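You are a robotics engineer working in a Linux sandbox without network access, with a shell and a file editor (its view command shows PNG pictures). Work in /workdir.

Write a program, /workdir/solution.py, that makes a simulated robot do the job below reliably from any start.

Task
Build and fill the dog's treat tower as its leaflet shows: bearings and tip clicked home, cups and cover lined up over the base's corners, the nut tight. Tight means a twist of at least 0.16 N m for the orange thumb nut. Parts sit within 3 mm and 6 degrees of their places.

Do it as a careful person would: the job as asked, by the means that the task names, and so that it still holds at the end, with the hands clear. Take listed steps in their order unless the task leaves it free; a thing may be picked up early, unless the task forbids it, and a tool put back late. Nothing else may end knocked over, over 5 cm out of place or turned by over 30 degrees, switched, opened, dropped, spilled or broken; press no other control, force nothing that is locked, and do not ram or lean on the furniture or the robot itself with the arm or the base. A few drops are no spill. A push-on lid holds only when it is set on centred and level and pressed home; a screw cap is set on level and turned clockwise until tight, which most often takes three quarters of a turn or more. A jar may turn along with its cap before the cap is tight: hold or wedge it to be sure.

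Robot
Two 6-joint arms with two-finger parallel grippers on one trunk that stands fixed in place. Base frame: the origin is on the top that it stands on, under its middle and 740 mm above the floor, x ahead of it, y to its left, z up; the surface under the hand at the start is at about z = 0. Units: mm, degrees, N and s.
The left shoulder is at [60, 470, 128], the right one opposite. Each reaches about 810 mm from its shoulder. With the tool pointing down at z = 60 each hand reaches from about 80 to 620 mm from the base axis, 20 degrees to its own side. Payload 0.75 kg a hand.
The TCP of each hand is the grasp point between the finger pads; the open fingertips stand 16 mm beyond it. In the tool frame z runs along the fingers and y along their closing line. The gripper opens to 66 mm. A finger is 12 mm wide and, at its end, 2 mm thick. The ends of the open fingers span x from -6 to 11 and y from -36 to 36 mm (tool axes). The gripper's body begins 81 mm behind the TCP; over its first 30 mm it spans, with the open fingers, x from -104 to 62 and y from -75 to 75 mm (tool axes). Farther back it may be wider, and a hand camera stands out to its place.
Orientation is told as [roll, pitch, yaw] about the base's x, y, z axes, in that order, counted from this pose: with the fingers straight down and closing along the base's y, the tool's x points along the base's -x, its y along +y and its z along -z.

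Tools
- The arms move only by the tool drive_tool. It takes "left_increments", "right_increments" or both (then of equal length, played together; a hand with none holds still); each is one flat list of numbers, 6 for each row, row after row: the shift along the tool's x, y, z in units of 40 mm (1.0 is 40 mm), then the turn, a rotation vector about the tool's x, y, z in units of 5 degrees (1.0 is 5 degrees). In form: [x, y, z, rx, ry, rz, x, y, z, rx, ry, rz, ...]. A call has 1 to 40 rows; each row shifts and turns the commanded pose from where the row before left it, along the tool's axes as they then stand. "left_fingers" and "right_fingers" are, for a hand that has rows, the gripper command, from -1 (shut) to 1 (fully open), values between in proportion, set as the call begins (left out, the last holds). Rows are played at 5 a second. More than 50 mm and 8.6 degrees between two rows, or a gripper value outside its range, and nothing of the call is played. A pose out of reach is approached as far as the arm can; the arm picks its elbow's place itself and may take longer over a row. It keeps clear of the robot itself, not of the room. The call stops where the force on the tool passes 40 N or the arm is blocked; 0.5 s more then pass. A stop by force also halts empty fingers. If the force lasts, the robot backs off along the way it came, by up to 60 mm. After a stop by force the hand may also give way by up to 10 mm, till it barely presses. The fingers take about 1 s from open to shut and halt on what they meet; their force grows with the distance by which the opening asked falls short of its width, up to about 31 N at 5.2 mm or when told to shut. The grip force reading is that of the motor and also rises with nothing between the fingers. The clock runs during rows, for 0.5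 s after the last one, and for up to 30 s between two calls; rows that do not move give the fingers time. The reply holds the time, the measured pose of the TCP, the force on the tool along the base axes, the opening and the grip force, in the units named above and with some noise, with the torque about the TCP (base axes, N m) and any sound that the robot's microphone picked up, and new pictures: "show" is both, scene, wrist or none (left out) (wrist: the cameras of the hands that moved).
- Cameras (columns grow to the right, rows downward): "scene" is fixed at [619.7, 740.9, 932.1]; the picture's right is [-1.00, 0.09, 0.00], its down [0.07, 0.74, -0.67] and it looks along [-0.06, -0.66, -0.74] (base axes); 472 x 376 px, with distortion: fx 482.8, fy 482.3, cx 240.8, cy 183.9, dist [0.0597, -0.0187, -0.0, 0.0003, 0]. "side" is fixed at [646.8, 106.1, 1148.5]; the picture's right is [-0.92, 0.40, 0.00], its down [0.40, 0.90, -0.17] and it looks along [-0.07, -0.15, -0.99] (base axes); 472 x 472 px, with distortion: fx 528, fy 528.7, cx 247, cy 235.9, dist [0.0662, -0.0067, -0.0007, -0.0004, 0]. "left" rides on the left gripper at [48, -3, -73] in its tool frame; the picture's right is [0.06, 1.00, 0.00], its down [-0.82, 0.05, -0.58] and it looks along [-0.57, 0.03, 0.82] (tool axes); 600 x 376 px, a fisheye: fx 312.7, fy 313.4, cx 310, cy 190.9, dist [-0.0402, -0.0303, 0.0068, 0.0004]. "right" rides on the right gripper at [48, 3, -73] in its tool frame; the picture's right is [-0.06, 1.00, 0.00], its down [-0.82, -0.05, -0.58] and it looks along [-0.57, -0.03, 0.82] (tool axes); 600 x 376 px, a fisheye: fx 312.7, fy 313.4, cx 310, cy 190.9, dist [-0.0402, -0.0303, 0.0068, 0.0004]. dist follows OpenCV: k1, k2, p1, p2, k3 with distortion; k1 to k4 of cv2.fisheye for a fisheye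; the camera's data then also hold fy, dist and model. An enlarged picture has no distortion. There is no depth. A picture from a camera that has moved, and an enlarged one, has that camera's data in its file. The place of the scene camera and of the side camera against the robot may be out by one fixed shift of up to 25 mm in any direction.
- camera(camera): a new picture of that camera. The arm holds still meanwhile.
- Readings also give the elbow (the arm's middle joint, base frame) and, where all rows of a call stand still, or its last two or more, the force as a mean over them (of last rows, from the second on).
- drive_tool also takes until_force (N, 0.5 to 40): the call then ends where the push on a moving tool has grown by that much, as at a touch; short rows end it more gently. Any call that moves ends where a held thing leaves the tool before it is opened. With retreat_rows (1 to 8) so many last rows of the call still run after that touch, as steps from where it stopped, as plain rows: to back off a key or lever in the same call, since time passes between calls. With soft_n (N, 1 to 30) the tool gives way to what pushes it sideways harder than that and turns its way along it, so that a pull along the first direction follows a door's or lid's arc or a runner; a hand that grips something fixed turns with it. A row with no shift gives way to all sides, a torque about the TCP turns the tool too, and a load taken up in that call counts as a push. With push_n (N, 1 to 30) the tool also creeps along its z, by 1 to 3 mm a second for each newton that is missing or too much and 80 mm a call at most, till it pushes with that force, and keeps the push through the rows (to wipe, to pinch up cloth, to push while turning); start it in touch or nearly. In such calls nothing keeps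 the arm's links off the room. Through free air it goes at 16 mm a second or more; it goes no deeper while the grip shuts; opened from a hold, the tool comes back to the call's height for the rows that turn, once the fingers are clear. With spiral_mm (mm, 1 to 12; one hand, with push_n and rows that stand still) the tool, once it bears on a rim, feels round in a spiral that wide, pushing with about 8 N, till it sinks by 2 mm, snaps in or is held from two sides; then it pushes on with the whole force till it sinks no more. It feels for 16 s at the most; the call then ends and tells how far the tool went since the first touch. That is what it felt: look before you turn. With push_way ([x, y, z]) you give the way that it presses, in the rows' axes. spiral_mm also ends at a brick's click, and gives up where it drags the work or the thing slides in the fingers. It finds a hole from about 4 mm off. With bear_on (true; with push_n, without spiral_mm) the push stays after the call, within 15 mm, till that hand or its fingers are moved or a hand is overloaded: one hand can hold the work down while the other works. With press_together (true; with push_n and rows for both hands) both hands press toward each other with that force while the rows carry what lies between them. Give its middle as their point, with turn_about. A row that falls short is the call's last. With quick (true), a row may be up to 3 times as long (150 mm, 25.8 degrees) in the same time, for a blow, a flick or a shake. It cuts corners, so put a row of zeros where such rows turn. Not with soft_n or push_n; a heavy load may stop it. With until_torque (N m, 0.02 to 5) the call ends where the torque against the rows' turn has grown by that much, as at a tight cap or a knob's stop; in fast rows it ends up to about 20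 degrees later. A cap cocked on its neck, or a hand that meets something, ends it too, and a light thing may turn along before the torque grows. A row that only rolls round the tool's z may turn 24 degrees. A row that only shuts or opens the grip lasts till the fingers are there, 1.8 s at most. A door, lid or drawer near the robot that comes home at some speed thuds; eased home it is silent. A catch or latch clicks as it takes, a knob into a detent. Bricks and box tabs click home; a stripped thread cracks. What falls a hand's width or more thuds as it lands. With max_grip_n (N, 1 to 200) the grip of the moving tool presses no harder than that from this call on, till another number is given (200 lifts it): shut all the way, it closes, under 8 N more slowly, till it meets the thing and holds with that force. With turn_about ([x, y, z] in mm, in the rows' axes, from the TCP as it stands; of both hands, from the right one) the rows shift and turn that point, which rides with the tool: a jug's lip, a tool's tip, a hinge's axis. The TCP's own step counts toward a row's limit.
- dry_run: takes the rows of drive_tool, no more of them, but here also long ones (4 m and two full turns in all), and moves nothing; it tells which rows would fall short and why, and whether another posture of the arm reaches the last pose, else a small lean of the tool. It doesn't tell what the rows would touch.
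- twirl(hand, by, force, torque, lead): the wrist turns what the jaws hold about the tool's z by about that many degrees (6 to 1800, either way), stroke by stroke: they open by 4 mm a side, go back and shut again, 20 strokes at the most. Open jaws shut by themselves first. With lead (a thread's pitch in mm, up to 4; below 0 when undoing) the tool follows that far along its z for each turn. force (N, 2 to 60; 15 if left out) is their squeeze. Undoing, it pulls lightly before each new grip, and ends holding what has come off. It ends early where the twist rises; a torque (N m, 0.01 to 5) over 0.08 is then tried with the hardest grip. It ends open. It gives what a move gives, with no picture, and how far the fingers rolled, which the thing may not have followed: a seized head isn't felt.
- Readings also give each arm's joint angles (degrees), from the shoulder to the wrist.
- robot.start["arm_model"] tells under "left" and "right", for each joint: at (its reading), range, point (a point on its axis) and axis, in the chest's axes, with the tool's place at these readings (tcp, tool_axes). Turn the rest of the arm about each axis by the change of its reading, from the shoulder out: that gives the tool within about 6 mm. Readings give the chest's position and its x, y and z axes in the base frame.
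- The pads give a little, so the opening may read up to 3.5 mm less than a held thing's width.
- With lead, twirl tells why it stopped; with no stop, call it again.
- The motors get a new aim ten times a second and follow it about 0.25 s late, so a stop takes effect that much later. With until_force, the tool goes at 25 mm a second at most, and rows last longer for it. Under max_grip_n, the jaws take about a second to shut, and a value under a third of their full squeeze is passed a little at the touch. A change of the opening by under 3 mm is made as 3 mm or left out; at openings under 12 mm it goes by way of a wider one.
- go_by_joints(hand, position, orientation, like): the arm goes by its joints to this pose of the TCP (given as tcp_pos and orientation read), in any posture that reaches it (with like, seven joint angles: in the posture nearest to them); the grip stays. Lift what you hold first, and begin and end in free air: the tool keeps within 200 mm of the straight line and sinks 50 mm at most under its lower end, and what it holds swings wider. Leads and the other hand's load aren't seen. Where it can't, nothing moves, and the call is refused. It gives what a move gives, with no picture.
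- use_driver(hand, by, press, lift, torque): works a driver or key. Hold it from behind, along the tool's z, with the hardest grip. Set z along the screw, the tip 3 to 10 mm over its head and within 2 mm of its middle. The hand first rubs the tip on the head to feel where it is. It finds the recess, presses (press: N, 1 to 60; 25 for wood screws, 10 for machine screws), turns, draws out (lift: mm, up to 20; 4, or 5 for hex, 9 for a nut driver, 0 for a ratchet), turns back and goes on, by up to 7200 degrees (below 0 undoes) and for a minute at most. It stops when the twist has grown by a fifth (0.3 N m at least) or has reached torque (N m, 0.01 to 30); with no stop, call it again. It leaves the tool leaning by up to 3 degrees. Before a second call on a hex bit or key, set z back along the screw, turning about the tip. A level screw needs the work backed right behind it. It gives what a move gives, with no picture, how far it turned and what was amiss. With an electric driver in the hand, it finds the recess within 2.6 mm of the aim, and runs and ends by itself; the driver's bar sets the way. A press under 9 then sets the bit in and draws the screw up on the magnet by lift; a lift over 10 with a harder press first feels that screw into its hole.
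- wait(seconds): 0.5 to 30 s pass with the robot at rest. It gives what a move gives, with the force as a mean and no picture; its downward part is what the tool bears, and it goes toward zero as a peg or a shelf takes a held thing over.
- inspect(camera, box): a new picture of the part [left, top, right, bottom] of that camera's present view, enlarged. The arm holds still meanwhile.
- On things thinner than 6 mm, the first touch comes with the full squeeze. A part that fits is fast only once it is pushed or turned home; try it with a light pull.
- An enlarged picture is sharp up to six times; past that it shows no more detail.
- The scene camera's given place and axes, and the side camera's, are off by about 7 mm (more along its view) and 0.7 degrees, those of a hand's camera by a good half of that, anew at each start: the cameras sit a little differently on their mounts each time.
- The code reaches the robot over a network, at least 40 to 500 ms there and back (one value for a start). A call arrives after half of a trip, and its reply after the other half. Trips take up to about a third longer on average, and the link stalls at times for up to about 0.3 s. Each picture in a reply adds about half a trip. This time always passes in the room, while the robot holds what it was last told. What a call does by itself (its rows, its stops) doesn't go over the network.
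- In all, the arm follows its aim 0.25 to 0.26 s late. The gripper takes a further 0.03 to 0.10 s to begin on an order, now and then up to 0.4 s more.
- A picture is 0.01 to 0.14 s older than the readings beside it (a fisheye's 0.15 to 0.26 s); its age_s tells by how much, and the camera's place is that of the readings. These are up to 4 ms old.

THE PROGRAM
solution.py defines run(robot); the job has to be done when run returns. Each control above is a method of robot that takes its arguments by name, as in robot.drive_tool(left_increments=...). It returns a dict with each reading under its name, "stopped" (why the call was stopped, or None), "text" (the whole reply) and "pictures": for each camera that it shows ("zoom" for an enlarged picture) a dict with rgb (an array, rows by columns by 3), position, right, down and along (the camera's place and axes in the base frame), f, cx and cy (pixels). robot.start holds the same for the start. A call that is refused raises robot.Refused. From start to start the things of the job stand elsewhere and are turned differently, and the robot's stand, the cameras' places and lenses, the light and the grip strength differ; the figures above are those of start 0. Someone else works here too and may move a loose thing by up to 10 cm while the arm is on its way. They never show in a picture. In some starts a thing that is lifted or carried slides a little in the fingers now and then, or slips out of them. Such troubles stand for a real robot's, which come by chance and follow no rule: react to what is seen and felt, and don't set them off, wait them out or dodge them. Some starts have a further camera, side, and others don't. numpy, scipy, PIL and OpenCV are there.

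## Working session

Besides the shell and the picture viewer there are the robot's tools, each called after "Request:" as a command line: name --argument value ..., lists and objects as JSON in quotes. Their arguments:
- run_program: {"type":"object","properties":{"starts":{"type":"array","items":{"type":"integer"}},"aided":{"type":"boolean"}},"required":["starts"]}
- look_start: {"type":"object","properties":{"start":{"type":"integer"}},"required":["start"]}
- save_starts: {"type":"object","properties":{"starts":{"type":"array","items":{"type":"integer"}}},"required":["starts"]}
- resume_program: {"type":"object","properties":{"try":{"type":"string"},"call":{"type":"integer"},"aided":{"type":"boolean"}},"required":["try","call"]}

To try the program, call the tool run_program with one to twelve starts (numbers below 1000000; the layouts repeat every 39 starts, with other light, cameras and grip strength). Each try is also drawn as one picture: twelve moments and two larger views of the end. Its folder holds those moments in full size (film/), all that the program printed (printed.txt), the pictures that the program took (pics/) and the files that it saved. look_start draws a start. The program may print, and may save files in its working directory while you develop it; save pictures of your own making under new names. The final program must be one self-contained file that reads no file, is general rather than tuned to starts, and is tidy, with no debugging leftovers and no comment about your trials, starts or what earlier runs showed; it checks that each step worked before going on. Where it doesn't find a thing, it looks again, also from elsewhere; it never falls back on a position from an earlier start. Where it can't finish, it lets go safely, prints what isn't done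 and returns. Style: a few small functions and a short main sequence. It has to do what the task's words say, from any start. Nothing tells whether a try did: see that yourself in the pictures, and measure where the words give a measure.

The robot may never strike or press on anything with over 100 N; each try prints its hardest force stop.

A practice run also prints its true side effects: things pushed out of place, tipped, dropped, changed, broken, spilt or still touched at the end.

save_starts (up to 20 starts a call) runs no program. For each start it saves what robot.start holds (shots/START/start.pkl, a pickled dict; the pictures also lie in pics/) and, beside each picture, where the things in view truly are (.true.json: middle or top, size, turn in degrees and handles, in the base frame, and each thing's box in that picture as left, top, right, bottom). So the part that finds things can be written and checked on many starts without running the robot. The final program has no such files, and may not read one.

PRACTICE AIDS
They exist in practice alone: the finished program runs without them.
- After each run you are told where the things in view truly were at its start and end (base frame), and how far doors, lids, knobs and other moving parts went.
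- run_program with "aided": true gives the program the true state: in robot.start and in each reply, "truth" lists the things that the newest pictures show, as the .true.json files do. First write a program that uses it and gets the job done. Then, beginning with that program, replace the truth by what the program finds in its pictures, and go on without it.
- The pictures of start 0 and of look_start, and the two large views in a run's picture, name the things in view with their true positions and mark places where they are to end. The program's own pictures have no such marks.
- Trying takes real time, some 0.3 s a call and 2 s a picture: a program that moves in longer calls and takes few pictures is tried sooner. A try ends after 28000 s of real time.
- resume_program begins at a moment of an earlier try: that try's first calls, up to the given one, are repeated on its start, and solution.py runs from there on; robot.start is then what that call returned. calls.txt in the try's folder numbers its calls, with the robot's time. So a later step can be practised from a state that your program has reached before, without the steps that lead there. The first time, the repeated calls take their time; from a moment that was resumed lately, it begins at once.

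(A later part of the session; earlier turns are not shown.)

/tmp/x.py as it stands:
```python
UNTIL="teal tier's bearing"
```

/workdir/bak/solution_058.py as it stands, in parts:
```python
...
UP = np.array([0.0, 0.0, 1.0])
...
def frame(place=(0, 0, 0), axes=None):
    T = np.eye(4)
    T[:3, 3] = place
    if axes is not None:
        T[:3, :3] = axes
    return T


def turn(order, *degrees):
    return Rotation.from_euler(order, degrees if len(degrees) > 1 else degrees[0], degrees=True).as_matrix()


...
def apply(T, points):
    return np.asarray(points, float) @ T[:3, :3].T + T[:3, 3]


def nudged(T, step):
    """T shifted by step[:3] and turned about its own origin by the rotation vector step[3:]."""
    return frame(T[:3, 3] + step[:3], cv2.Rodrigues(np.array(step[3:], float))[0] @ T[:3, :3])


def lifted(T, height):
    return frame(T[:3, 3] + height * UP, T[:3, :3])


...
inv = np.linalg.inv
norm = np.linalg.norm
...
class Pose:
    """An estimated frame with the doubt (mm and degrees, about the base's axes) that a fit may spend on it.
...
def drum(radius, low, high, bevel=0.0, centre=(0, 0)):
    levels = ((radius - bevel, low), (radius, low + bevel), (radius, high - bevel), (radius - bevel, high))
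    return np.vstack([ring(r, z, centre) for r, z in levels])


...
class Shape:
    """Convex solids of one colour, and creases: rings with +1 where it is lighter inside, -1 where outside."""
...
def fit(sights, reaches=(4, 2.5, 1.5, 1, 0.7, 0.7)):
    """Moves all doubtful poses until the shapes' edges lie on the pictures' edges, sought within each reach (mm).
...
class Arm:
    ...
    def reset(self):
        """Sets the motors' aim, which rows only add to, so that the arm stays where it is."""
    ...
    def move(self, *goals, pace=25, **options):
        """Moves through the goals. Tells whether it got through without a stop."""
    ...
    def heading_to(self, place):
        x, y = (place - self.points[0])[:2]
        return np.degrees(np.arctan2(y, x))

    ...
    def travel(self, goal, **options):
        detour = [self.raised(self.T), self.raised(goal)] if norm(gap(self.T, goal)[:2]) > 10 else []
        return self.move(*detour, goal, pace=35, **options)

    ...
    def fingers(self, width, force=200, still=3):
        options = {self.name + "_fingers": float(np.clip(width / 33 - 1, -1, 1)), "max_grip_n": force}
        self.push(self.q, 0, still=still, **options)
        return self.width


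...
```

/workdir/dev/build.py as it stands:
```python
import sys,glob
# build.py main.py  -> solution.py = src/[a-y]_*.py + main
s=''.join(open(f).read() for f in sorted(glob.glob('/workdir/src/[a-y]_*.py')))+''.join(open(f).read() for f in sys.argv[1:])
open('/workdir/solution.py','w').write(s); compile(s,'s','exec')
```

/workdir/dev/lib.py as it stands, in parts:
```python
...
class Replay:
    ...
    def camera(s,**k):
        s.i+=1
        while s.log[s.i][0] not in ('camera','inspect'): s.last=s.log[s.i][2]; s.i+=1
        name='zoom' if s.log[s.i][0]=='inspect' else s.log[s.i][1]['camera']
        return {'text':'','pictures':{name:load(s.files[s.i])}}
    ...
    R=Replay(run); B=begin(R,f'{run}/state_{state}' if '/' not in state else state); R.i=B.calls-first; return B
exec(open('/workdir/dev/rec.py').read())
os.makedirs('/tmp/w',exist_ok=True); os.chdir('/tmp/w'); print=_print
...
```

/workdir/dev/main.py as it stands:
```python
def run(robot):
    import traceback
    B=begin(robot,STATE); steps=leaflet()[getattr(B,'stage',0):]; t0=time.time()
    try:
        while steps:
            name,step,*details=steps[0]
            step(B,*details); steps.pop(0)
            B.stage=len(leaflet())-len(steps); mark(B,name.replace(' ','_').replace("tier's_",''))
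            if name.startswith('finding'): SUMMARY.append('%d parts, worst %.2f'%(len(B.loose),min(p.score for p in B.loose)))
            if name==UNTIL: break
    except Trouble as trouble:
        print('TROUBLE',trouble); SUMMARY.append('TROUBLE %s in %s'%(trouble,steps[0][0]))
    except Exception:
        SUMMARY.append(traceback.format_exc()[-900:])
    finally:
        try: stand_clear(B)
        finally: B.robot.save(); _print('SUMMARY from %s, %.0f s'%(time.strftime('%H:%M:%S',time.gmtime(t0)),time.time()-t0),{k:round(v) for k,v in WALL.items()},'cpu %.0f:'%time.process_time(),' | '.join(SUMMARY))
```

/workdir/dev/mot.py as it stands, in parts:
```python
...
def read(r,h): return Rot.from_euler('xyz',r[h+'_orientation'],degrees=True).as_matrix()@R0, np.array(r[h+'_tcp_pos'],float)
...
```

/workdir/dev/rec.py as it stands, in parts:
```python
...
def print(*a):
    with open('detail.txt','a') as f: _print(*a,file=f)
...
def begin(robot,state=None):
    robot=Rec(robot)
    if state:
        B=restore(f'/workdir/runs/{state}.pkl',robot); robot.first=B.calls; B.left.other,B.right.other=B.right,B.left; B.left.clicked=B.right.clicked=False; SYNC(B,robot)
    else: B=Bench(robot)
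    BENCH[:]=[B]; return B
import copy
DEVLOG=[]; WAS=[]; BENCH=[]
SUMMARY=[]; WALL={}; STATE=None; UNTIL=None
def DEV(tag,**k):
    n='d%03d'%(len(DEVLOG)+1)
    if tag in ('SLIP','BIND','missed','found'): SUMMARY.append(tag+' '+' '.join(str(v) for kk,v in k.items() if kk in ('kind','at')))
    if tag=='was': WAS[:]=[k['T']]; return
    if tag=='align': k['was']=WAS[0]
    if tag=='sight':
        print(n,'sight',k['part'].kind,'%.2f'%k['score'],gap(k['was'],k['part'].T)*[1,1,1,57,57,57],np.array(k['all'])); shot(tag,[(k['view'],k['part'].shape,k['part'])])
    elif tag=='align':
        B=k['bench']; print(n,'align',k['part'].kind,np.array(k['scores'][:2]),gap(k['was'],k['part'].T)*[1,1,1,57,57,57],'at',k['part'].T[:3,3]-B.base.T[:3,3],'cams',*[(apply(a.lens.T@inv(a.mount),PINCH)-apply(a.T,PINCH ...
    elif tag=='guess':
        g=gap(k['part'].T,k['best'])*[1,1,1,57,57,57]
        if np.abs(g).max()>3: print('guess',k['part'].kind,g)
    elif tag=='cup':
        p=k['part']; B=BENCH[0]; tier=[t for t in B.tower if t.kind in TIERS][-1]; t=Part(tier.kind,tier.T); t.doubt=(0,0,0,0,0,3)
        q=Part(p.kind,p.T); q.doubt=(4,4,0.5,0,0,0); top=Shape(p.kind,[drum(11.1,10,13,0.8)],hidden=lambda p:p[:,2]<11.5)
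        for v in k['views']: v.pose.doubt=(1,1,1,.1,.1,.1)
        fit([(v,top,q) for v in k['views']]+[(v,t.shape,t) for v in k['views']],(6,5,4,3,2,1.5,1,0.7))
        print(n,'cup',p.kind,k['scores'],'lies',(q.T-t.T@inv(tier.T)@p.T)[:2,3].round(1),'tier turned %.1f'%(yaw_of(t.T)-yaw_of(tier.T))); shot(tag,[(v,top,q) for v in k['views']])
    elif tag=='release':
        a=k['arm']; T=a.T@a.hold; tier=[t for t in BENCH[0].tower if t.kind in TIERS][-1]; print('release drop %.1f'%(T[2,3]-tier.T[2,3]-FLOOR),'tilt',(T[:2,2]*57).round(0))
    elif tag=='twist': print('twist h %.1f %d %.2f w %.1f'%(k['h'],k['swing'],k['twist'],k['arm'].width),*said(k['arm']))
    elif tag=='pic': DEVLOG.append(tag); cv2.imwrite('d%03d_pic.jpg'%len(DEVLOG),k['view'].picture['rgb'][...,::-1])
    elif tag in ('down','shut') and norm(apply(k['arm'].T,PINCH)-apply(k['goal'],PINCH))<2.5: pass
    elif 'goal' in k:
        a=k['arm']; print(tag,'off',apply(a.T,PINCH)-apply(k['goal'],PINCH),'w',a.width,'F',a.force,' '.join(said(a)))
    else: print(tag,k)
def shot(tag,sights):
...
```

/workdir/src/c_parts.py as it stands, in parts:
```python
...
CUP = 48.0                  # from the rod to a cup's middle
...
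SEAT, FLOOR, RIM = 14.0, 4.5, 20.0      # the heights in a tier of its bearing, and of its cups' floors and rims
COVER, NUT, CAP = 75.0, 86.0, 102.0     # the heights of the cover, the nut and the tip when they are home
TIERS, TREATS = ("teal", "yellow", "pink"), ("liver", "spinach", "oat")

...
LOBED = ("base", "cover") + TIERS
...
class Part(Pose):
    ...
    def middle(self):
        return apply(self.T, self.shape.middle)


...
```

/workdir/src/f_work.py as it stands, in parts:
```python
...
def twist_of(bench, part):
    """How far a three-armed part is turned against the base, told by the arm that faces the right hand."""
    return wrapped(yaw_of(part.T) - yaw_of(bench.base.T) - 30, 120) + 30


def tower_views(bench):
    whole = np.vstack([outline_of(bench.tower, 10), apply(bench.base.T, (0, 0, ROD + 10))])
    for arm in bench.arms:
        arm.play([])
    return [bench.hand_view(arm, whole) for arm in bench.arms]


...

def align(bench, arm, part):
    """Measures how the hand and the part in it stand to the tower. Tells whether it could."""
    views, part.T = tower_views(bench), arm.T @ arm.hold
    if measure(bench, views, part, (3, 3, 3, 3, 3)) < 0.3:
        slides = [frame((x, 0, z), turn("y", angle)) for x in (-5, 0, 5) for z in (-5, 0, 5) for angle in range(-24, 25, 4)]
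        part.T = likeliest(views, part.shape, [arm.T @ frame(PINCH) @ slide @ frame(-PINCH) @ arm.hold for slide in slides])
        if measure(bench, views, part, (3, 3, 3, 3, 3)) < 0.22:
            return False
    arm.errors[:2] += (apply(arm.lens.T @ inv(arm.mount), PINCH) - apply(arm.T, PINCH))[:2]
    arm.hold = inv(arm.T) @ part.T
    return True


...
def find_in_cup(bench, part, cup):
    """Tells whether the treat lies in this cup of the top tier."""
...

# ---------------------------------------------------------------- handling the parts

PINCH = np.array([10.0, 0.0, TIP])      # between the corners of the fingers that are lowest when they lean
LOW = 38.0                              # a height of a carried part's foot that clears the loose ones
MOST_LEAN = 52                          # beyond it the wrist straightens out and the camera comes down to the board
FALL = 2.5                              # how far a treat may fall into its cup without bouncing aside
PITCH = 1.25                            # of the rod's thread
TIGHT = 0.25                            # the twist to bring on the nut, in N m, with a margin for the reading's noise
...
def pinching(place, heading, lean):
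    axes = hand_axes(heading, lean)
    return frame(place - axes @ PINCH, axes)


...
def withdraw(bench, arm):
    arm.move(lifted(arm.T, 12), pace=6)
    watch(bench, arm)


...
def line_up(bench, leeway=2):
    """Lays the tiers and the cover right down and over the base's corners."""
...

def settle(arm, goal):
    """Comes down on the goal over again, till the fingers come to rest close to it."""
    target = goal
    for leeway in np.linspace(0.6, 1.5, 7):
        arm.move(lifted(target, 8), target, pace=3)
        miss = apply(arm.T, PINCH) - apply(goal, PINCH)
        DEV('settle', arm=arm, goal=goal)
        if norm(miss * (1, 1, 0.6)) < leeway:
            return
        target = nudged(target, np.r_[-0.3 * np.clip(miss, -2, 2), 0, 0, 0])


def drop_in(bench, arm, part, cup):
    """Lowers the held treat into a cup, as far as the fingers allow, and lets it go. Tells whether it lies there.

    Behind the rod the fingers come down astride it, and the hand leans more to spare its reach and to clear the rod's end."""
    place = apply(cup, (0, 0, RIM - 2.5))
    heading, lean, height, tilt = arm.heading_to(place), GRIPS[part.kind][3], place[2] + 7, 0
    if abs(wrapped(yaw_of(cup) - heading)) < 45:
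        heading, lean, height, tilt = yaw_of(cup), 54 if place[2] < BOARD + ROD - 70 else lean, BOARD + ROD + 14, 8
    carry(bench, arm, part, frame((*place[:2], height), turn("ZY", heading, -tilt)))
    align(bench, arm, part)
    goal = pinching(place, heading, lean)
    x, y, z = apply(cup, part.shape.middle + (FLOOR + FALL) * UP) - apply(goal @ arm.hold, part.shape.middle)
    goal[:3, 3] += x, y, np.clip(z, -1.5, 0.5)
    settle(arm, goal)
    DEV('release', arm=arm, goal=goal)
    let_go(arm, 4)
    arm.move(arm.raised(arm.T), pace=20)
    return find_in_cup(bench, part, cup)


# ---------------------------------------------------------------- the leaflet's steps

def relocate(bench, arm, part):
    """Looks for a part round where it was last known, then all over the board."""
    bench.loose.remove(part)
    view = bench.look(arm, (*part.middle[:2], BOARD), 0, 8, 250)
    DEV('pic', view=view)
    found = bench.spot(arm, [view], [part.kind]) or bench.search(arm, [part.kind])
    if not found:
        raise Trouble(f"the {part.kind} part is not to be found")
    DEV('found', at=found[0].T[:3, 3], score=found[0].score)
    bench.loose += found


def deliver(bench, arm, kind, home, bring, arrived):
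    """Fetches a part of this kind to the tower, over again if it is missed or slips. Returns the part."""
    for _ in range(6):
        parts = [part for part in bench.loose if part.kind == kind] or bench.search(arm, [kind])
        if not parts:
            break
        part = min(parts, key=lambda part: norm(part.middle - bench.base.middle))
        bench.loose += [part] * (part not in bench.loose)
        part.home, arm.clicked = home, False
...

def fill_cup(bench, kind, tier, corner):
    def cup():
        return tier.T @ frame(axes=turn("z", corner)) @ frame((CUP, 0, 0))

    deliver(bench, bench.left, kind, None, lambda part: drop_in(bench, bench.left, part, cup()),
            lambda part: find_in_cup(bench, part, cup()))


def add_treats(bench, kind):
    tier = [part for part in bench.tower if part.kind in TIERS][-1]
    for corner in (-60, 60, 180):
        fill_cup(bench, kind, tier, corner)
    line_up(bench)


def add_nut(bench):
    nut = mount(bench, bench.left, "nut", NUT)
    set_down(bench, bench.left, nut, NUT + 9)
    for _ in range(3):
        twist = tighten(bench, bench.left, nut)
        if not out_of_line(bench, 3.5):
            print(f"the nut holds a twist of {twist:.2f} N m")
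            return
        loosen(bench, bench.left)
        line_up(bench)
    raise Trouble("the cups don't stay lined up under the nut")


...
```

```bash
cd /workdir && cat > dev/t_oat.py <<'E'
import re,glob,sys,numpy as np
# offsets of the top tier's treats in their cups, from the aided log, with the step names
def parse(l):
    out=[]
    for m in re.finditer(r'(\w+)\((-?\d+),(-?\d+),(-?\d+)\|(-?\d+)(?:/(\d+))?\)',l): out.append((m.group(1),*map(int,m.groups()[1:5]),int(m.group(6) or 0)))
    return out
for f in sys.argv[2:]:
    print(f); last=None; kind=sys.argv[1]; z={'oat':73,'spi':52,'liv':31}[kind]
    for l in open(f):
        if l.startswith('#'): print('   ',l.strip())
        if l.startswith('TRUTH'):
            P=parse(l); tr=[p for p in P if p[0]==kind and p[3]<z+3]; t=[p for p in P if p[0]=='cup' and abs(p[3]-z)<2]
            if tr and t:
                s=' '.join('(%d,%d,%d|%d)'%p[1:5] for p in sorted(tr,key=lambda p:(p[1]<500,p[2])))+'  tier %s'%(t[0][1:],)
                key=[p[1:3] for p in sorted(tr,key=lambda p:(p[1]<500,p[2]))]
                if last is None or len(key)!=len(last) or np.abs(np.array(key)-last).max()>1: print('      ',l.split()[1],s); last=np.array(key)
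E
python3 dev/t_oat.py oat runs/057_start3101/detail.txt runs/057_start3111/detail.txt runs/057_start3115/detail.txt | grep -v -E "# (finding|teal|liver|yellow|spinach)"; grep TRUTH runs/057_start3101/detail.txt | tail -2
```

```text
runs/057_start3101/detail.txt
    # pink_tier call 447
    # pink_bearing call 491
       507 (528,-50,75|131)  tier (492, -9, 73, 90, 0)
       514 (530,-50,73|132)  tier (492, -9, 73, 89, 0)
       535 (531,-50,74|134) (527,32,73|171)  tier (492, -10, 73, 91, 0)
       555 (529,-50,73|133) (526,32,74|170)  tier (492, -9, 73, 90, 0)
       556 (529,-49,74|133) (525,34,74|171) (455,-8,73|-132)  tier (492, -9, 73, 90, 1)
    # oat_treats call 567
    # cover call 619
       771 (530,-48,74|133) (526,34,74|171) (457,-9,74|-131)  tier (494, -9, 73, 90, 0)
    # nut call 882
    # tip call 925
runs/057_start3111/detail.txt
    # pink_tier call 424
    # pink_bearing call 468
       486 (527,-50,73|140)  tier (492, -10, 73, 90, 0)
       506 (527,-50,73|139) (528,32,74|176)  tier (492, -9, 73, 89, 0)
       527 (526,-50,74|138) (529,32,74|176) (457,-10,73|-126)  tier (492, -9, 73, 89, 0)
    # oat_treats call 538
    # cover call 605
       710 (526,-50,74|137) (530,31,74|175) (459,-10,74|-126)  tier (493, -9, 73, 89, 0)
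       783 (528,-50,74|138) (530,32,74|176) (459,-10,74|-126)  tier (494, -8, 73, 89, 0)
    # nut call 868
       892 (526,-50,74|138) (529,31,74|176) (459,-9,74|-126)  tier (493, -9, 73, 89, 0)
    # tip call 911
runs/057_start3115/detail.txt
    # pink_tier call 464
    # pink_bearing call 507
       523 (526,-52,75|138)  tier (491, -10, 73, 90, 0)
       525 (528,-51,73|137)  tier (492, -10, 73, 90, 1)
       527 (526,-52,73|136)  tier (492, -9, 73, 88, 0)
       546 (526,-52,73|135) (527,32,74|177)  tier (492, -9, 73, 87, 0)
       549 (528,-51,73|137) (526,33,73|178)  tier (492, -10, 73, 89, 0)
       567 (528,-51,73|137) (526,33,73|178) (455,-8,75|-127)  tier (492, -10, 73, 89, 0)
       568 (528,-51,73|137) (526,33,73|178)  tier (492, -10, 73, 89, 0)
       569 (528,-51,73|137) (526,33,73|178) (456,-7,75|-127)  tier (492, -10, 73, 89, 0)
       570 (527,-52,74|135) (528,32,74|177) (457,-8,74|-127)  tier (492, -9, 73, 87, 0)
       587 (528,-51,74|138) (525,33,74|179) (457,-10,74|-125)  tier (491, -10, 73, 90, 0)
    # oat_treats call 597
    # cover call 671
       709 (529,-50,74|138) (527,33,74|179) (459,-9,74|-126)  tier (493, -9, 73, 89, 0)
       865 (530,-52,74|137) (528,32,74|178) (460,-10,74|-126)  tier (494, -10, 73, 89, 0)
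       891 (530,-50,74|138) (528,33,74|179) (460,-9,74|-125)  tier (494, -9, 73, 90, 0)
    # nut call 962
    # tip call 1005
TRUTH 909 cup(493,-8,31|90) liv(457,-8,32|-169) liv(529,-50,32|53) liv(529,34,32|134) cup(493,-9,52|91) spi(458,-9,53|-174) spi(529,-49,53|92) spi(529,33,53|177) cup(493,-9,73|90) oat(456,-9,74|-131) oat(530,-48,74|134) oat(526,35,74|171) tre(493,-8,92|90)
TRUTH 910 cup(493,-8,31|90) liv(457,-8,32|-169) liv(529,-50,32|53) liv(529,34,32|134) spi(458,-9,52|-174) cup(493,-9,52|91) spi(529,-49,53|92) spi(529,33,53|177) oat(456,-9,73|-131) cup(493,-9,73|90) oat(530,-48,74|134) oat(525,35,74|171) tre(493,-8,92|90)
```

```bash
cd /workdir && python3 - <<'E'
import re
p='src/f_work.py'; s=open(p).read()

s=s.replace('''    arm.errors[:2] += (apply(arm.lens.T @ inv(arm.mount), PINCH) - apply(arm.T, PINCH))[:2]
    arm.hold = inv(arm.T) @ part.T
''','''    arm.errors[:2] += fingers_off(arm)[:2]
    arm.hold = inv(arm.T) @ part.T
''')
s=s.replace('''def align(bench, arm, part):
''','''def fingers_off(arm):
    """How far the fingers are from where the readings have them, by the last fit of the hand's camera."""
    return apply(arm.lens.T @ inv(arm.mount), PINCH) - apply(arm.T, PINCH)


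def align(bench, arm, part):
''')
s=s.replace('''

# ---------------------------------------------------------------- handling the parts
''','''

def cup_of(tier, corner):
    return tier.T @ frame(axes=turn("z", corner)) @ frame((CUP, 0, 0))


def treat_offsets(bench, tier, kind):
    """For each corner of the top tier, how far the treat lies from its cup's middle. One that isn't seen is left out."""
    views, top = tower_views(bench), Shape(kind, [drum(11.1, 10, 13, 0.8)], hidden=lambda points: points[:, 2] < 11.5)
    layers = [part for part in bench.tower if part.kind in LOBED]
    for view in views:
        view.pose.doubt = (2, 2, 2, 0.3, 0.3, 0.3)
    for part in layers[1:]:
        part.doubt = (0, 0, 0, 0, 0, 3)
    sights = [(view, part.shape, part) for view in views for part in layers]
    fit(sights, (5, 4, 3, 2, 1.5, 1))
    treats = {corner: Pose(lifted(cup_of(tier, corner), FLOOR), (4, 4, 0.5, 0, 0, 0)) for corner in CORNERS}
    sights = [(view, top, treat) for treat in treats.values() for view in views] + sights
    scores = np.reshape(fit(sights, (7, 6, 5, 4, 3, 2, 1.5, 1, 0.7))[:6], (3, 2)).max(1)
    DEV('offsets', sights=sights, scores=scores, off=[(treats[c].T - cup_of(tier, c))[:2, 3] for c in CORNERS], bench=bench, tier=tier)
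    return {corner: (treats[corner].T - cup_of(tier, corner))[:3, 3] * (1, 1, 0)
            for corner, score in zip(CORNERS, scores) if score > 0.3}


# ---------------------------------------------------------------- handling the parts
''',1)
s=s.replace('''    return find_in_cup(bench, part, cup)


# ---------------------------------------------------------------- the leaflet's steps
''','''    return find_in_cup(bench, part, cup)


def centre_treat(bench, tier, kind, corner, offset):
    """Slides a treat to its cup's middle with the fingers' corners resting lightly on its top."""
    arm = bench.right if corner < 0 else bench.left
    place = apply(cup_of(tier, corner), (0, 0, FLOOR + 13))
    goal = pinching(place, arm.heading_to(place), 43)
    arm.fingers(8)
    arm.travel(lifted(goal, 20))
    arm.reset()
    offset = treat_offsets(bench, tier, kind).get(corner, offset)
    arm.errors[:2] += fingers_off(arm)[:2]
    goal = lifted(goal, -fingers_off(arm)[2])
    settle(arm, nudged(goal, np.r_[offset + 1.5 * UP, 0, 0, 0]))
    start = lifted(arm.T, (goal - arm.T)[2, 3] - PRESS)
    arm.move(start, pace=2)
    DEV('press', arm=arm, goal=start)
    arm.move(nudged(start, np.r_[-offset, 0, 0, 0]), pace=1)
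    DEV('drag', arm=arm, goal=nudged(start, np.r_[-offset, 0, 0, 0]))
    withdraw(bench, arm)


# ---------------------------------------------------------------- the leaflet's steps
''')
old=s[s.index('def fill_cup('):s.index('def add_nut(')]
s=s.replace(old,'''def fill_cup(bench, kind, tier, corner):
    deliver(bench, bench.left, kind, None, lambda part: drop_in(bench, bench.left, part, cup_of(tier, corner)),
            lambda part: find_in_cup(bench, part, cup_of(tier, corner)))


def add_treats(bench, kind):
    tier = [part for part in bench.tower if part.kind in TIERS][-1]
    for corner in CORNERS:
        fill_cup(bench, kind, tier, corner)
    for tries_left in range(6, -1, -1):
        line_up(bench)
        offsets = treat_offsets(bench, tier, kind)
        corner = max(offsets, key=lambda corner: norm(offsets[corner]), default=None)
        if corner is None or norm(offsets[corner]) < 2 or not tries_left:
            break
        centre_treat(bench, tier, kind, corner, offsets[corner])
    print(f"the {kind} treats lie", *(f"{norm(offset):.1f}" for offset in offsets.values()), "mm from their cups' middles")


''')
s=s.replace("PITCH = 1.25 ","PRESS = 3.0                             # how far below a treat's top the fingers aim, for a touch of a newton or two\nPITCH = 1.25 ",1)
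s=s.replace("    settle(arm, goal)\n    DEV('release'","    DEV('misplace', goal=goal, cup=cup)\n    settle(arm, goal)\n    DEV('release'")
open(p,'w').write(s)
p='src/c_parts.py'; s=open(p).read()
s=s.replace('TIERS, TREATS = (','CORNERS = (-60, 60, 180)                # the ways from the rod to the cups\nTIERS, TREATS = (',1)
open(p,'w').write(s)
p='dev/rec.py'; s=open(p).read()
s=s.replace("    elif tag=='release':","""    elif tag=='misplace':
        if MISPLACE:
            a=RNG[0].uniform(0,2*np.pi); d=MISPLACE*np.array([np.cos(a),np.sin(a),0]); k['goal'][:3,3]+=d+1.5*UP; print('misplace',d)
    elif tag=='offsets':
        B=k['bench']; print(n,'offsets',k['scores'],*[o.round(1) for o in k['off']],'twist %.1f'%twist_of(B,k['tier']),'cams',*[fingers_off(a).round(1) for a in B.arms]); shot(tag,k['sights'])
        SUMMARY.append('off '+' '.join('%.1f'%norm(o) for o in k['off']))
    elif tag=='release':""",1)
s=s.replace("SUMMARY=[]; WALL={};","MISPLACE=0; RNG=[]\nSUMMARY=[]; WALL={};",1)
s=s.replace("    BENCH[:]=[B]; return B","    RNG[:]=[np.random.default_rng(int(abs(sum(robot.start['left_tcp_pos'])+sum(robot.start['right_force']))*10))]\n    BENCH[:]=[B]; return B",1)
open(p,'w').write(s)
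E
echo "MISPLACE=3.5; UNTIL='liver treats'" > /tmp/x.py && python3 dev/build.py dev/rec.py /tmp/x.py dev/main.py && diff -r src bak/src_14 | grep -c '^<'
```

```text
62
```

Request:
run_program --starts '[3207,3203,3200,3101]' --aided true

```text
start 3207: the program ran to its end; ended at 452 s after 300 calls; force stops 0; side effects: none; picture: runs/059_start3207/film.png
truly, at the start (base frame, mm): cup tier middle [601.0, -170.0, 19.0], turned 90.0 degrees; liver treat middle [625.0, 195.0, 17.0], turned 90.0 degrees; liver treat middle [570.0, 255.0, 17.0], turned 140.0 degrees; liver treat middle [515.0, 315.0, 17.0], turned -170.0 degrees; cup tier middle [455.0, -315.0, 19.0], turned 90.0 degrees; spinach treat middle [570.0, 195.0, 17.0], turned 115.0 degrees; spinach treat middle [515.0, 255.0, 17.0], turned 165.0 degrees; spinach treat middle [625.0, 315.0, 17.0], turned -145.0 degrees; cup tier middle [601.0, -315.0, 19.0], turned 90.0 degrees; oat treat middle [515.0, 195.0, 17.0], turned 140.0 degrees; oat treat middle [625.0, 255.0, 17.0], turned -170.0 degrees; oat treat middle [570.0, 315.0, 17.0], turned -120.0 degrees; treat tower cover middle [455.0, -170.0, 17.0], turned 90.0 degrees; skate bearing middle [430.0, 180.0, 19.0], turned 90.0 degrees; skate bearing middle [430.0, 240.0, 19.0], turned 90.0 degrees; skate bearing middle [430.0, 300.0, 19.0], turned 90.0 degrees
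truly, at the end (base frame, mm): cup tier middle [493.0, -10.0, 31.0], turned 90.0 degrees; liver treat middle [530.0, -52.0, 32.0], turned 60.0 degrees; liver treat middle [530.0, 32.0, 32.0], turned 142.0 degrees; liver treat middle [456.0, -10.0, 32.0], turned -166.0 degrees; cup tier middle [455.0, -315.0, 19.0], turned 90.0 degrees; spinach treat middle [570.0, 195.0, 17.0], turned 115.0 degrees; spinach treat middle [515.0, 255.0, 17.0], turned 165.0 degrees; spinach treat middle [625.0, 315.0, 17.0], turned -145.0 degrees; cup tier middle [601.0, -315.0, 19.0], turned 90.0 degrees; oat treat middle [515.0, 195.0, 17.0], turned 140.0 degrees; oat treat middle [625.0, 255.0, 17.0], turned -170.0 degrees; oat treat middle [570.0, 315.0, 17.0], turned -120.0 degrees; treat tower cover middle [455.0, -170.0, 17.0], turned 90.0 degrees; skate bearing middle [505.0, -10.0, 39.0], turned 124.0 degrees; skate bearing middle [430.0, 240.0, 19.0], turned 90.0 degrees; skate bearing middle [430.0, 300.0, 19.0], turned 90.0 degrees
SUMMARY from 21:14:55, 590 s {'go_by_joints': 12, 'drive_tool': 423, 'camera': 22, 'inspect': 113} cpu 22: 18 parts, worst 0.31 | off 2.8 3.1 3.3 | off 2.6 2.9 3.4 | off 2.8 3.2 0.4 | off 2.5 3.1 0.5 | off 2.8 1.4 0.6 | off 2.8 1.4 0.4 | off 1.4 1.4 0.6

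start 3203: the program ran to its end; ended at 508 s after 369 calls; force stops 0; side effects: none; picture: runs/059_start3203/film.png
truly, at the start (base frame, mm): cup tier middle [601.0, -170.0, 19.0], turned 90.0 degrees; liver treat middle [625.0, 195.0, 17.0], turned 90.0 degrees; liver treat middle [570.0, 255.0, 17.0], turned 140.0 degrees; liver treat middle [515.0, 315.0, 17.0], turned -170.0 degrees; cup tier middle [455.0, -315.0, 19.0], turned 90.0 degrees; spinach treat middle [570.0, 195.0, 17.0], turned 115.0 degrees; spinach treat middle [515.0, 255.0, 17.0], turned 165.0 degrees; spinach treat middle [625.0, 315.0, 17.0], turned -145.0 degrees; cup tier middle [601.0, -315.0, 19.0], turned 90.0 degrees; oat treat middle [515.0, 195.0, 17.0], turned 140.0 degrees; oat treat middle [625.0, 255.0, 17.0], turned -170.0 degrees; oat treat middle [570.0, 315.0, 17.0], turned -120.0 degrees; treat tower cover middle [455.0, -170.0, 17.0], turned 90.0 degrees; skate bearing middle [430.0, 180.0, 19.0], turned 90.0 degrees; skate bearing middle [430.0, 240.0, 19.0], turned 90.0 degrees; skate bearing middle [430.0, 300.0, 19.0], turned 90.0 degrees
truly, at the end (base frame, mm): cup tier middle [493.0, -10.0, 31.0], turned 91.0 degrees; liver treat middle [531.0, -52.0, 32.0], turned 58.0 degrees; liver treat middle [527.0, 30.0, 32.0], turned 140.0 degrees; liver treat middle [459.0, -10.0, 32.0], turned -167.0 degrees; cup tier middle [455.0, -315.0, 19.0], turned 90.0 degrees; spinach treat middle [570.0, 195.0, 17.0], turned 115.0 degrees; spinach treat middle [515.0, 255.0, 17.0], turned 165.0 degrees; spinach treat middle [625.0, 315.0, 17.0], turned -145.0 degrees; cup tier middle [601.0, -315.0, 19.0], turned 90.0 degrees; oat treat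 middle [515.0, 195.0, 17.0], turned 140.0 degrees; oat treat middle [625.0, 255.0, 17.0], turned -170.0 degrees; oat treat middle [570.0, 315.0, 17.0], turned -120.0 degrees; treat tower cover middle [455.0, -170.0, 17.0], turned 90.0 degrees; skate bearing middle [505.0, -10.0, 39.0], turned 117.0 degrees; skate bearing middle [430.0, 240.0, 19.0], turned 90.0 degrees; skate bearing middle [430.0, 300.0, 19.0], turned 90.0 degrees
SUMMARY from 21:14:56, 634 s {'go_by_joints': 14, 'drive_tool': 472, 'camera': 20, 'inspect': 103} cpu 27: 18 parts, worst 0.45 | off 4.1 2.6 2.9 | off 3.9 2.6 3.0 | off 2.6 2.5 2.9 | off 2.6 2.6 2.8 | off 2.6 2.7 2.0 | off 2.6 2.5 2.1 | off 2.6 1.9 2.0 | off 2.5 1.7 2.2 | off 2.2 1.9 2.0 | off 2.1 1.7 2.2 | off 1.5 1.9 2.0 | off 1.5 2.0 1.9 | off 1.5 2.0 2.3

start 3200: the program ran to its end; ended at 575 s after 372 calls; force stops 0; side effects: none; picture: runs/059_start3200/film.png
truly, at the start (base frame, mm): cup tier middle [601.0, -170.0, 19.0], turned 90.0 degrees; liver treat middle [625.0, 195.0, 17.0], turned 90.0 degrees; liver treat middle [570.0, 255.0, 17.0], turned 140.0 degrees; liver treat middle [515.0, 315.0, 17.0], turned -170.0 degrees; cup tier middle [455.0, -315.0, 19.0], turned 90.0 degrees; spinach treat middle [570.0, 195.0, 17.0], turned 115.0 degrees; spinach treat middle [515.0, 255.0, 17.0], turned 165.0 degrees; spinach treat middle [625.0, 315.0, 17.0], turned -145.0 degrees; cup tier middle [601.0, -315.0, 19.0], turned 90.0 degrees; oat treat middle [515.0, 195.0, 17.0], turned 140.0 degrees; oat treat middle [625.0, 255.0, 17.0], turned -170.0 degrees; oat treat middle [570.0, 315.0, 17.0], turned -120.0 degrees; treat tower cover middle [455.0, -170.0, 17.0], turned 90.0 degrees;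 skate bearing middle [430.0, 180.0, 19.0], turned 90.0 degrees; skate bearing middle [430.0, 240.0, 19.0], turned 90.0 degrees; skate bearing middle [430.0, 300.0, 19.0], turned 90.0 degrees
truly, at the end (base frame, mm): cup tier middle [492.0, -10.0, 31.0], turned 91.0 degrees; liver treat middle [531.0, -52.0, 32.0], turned 64.0 degrees; liver treat middle [526.0, 30.0, 32.0], turned 139.0 degrees; liver treat middle [457.0, -12.0, 32.0], turned -169.0 degrees; cup tier middle [455.0, -315.0, 19.0], turned 90.0 degrees; spinach treat middle [570.0, 195.0, 17.0], turned 115.0 degrees; spinach treat middle [515.0, 255.0, 17.0], turned 165.0 degrees; spinach treat middle [625.0, 315.0, 17.0], turned -145.0 degrees; cup tier middle [601.0, -315.0, 19.0], turned 90.0 degrees; oat treat middle [515.0, 195.0, 17.0], turned 140.0 degrees; oat treat middle [625.0, 255.0, 17.0], turned -170.0 degrees; oat treat middle [570.0, 315.0, 17.0], turned -120.0 degrees; treat tower cover middle [455.0, -170.0, 17.0], turned 90.0 degrees; skate bearing middle [504.0, -10.0, 39.0], turned 119.0 degrees; skate bearing middle [430.0, 240.0, 19.0], turned 90.0 degrees; skate bearing middle [430.0, 300.0, 19.0], turned 90.0 degrees
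SUMMARY from 21:14:56, 738 s {'go_by_joints': 15, 'drive_tool': 551, 'camera': 18, 'inspect': 129} cpu 27: 18 parts, worst 0.22 | off 5.4 3.0 2.4 | off 5.3 2.8 2.3 | off 4.9 3.0 2.4 | off 4.8 2.7 2.3 | off 3.7 3.1 2.4 | off 3.6 2.8 2.2 | off 1.8 3.1 2.4 | off 1.9 2.9 2.5 | off 2.0 2.2 2.4 | off 1.9 2.2 2.6 | off 1.9 2.2 3.4 | off 1.9 2.2 3.5 | off 1.9 2.2 1.9

start 3101: the program ran to its end; ended at 596 s after 371 calls; force stops 0; side effects: none; picture: runs/059_start3101/film.png
truly, at the start (base frame, mm): cup tier middle [601.0, -170.0, 19.0], turned 90.0 degrees; liver treat middle [625.0, 195.0, 17.0], turned 90.0 degrees; liver treat middle [570.0, 255.0, 17.0], turned 140.0 degrees; liver treat middle [515.0, 315.0, 17.0], turned -170.0 degrees; cup tier middle [455.0, -315.0, 19.0], turned 90.0 degrees; spinach treat middle [570.0, 195.0, 17.0], turned 115.0 degrees; spinach treat middle [515.0, 255.0, 17.0], turned 165.0 degrees; spinach treat middle [625.0, 315.0, 17.0], turned -145.0 degrees; cup tier middle [601.0, -315.0, 19.0], turned 90.0 degrees; oat treat middle [515.0, 195.0, 17.0], turned 140.0 degrees; oat treat middle [625.0, 255.0, 17.0], turned -170.0 degrees; oat treat middle [570.0, 315.0, 17.0], turned -120.0 degrees; treat tower cover middle [455.0, -170.0, 17.0], turned 90.0 degrees; skate bearing middle [430.0, 180.0, 19.0], turned 90.0 degrees; skate bearing middle [430.0, 240.0, 19.0], turned 90.0 degrees; skate bearing middle [430.0, 300.0, 19.0], turned 90.0 degrees
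truly, at the end (base frame, mm): cup tier middle [492.0, -9.0, 31.0], turned 90.0 degrees; liver treat middle [528.0, -51.0, 32.0], turned 52.0 degrees; liver treat middle [530.0, 31.0, 32.0], turned 134.0 degrees; liver treat middle [459.0, -9.0, 32.0], turned -169.0 degrees; cup tier middle [455.0, -315.0, 19.0], turned 90.0 degrees; spinach treat middle [570.0, 195.0, 17.0], turned 115.0 degrees; spinach treat middle [515.0, 255.0, 17.0], turned 165.0 degrees; spinach treat middle [625.0, 315.0, 17.0], turned -145.0 degrees; cup tier middle [601.0, -315.0, 19.0], turned 90.0 degrees; oat treat middle [515.0, 195.0, 17.0], turned 140.0 degrees; oat treat middle [625.0, 255.0, 17.0], turned -170.0 degrees; oat treat middle [570.0, 315.0, 17.0], turned -120.0 degrees; treat tower cover middle [455.0, -170.0, 17.0], turned 90.0 degrees; skate bearing middle [504.0, -9.0, 39.0], turned 115.0 degrees; skate bearing middle [430.0, 240.0, 19.0], turned 90.0 degrees; skate bearing middle [430.0, 300.0, 19.0], turned 90.0 degrees
SUMMARY from 21:14:56, 763 s {'go_by_joints': 16, 'drive_tool': 562, 'camera': 22, 'inspect': 139} cpu 27: 18 parts, worst 0.38 | off 3.3 3.9 3.8 | off 3.2 3.6 3.6 | off 3.2 1.4 3.7 | off 3.4 1.6 3.6 | off 3.3 1.4 2.3 | off 3.0 1.1 2.4 | off 3.2 1.3 2.2 | off 3.2 1.2 2.3 | off 3.3 1.4 2.3 | off 3.3 1.0 2.3 | off 2.4 1.3 2.3 | off 2.4 1.1 2.3 | off 0.9 1.3 2.3
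```

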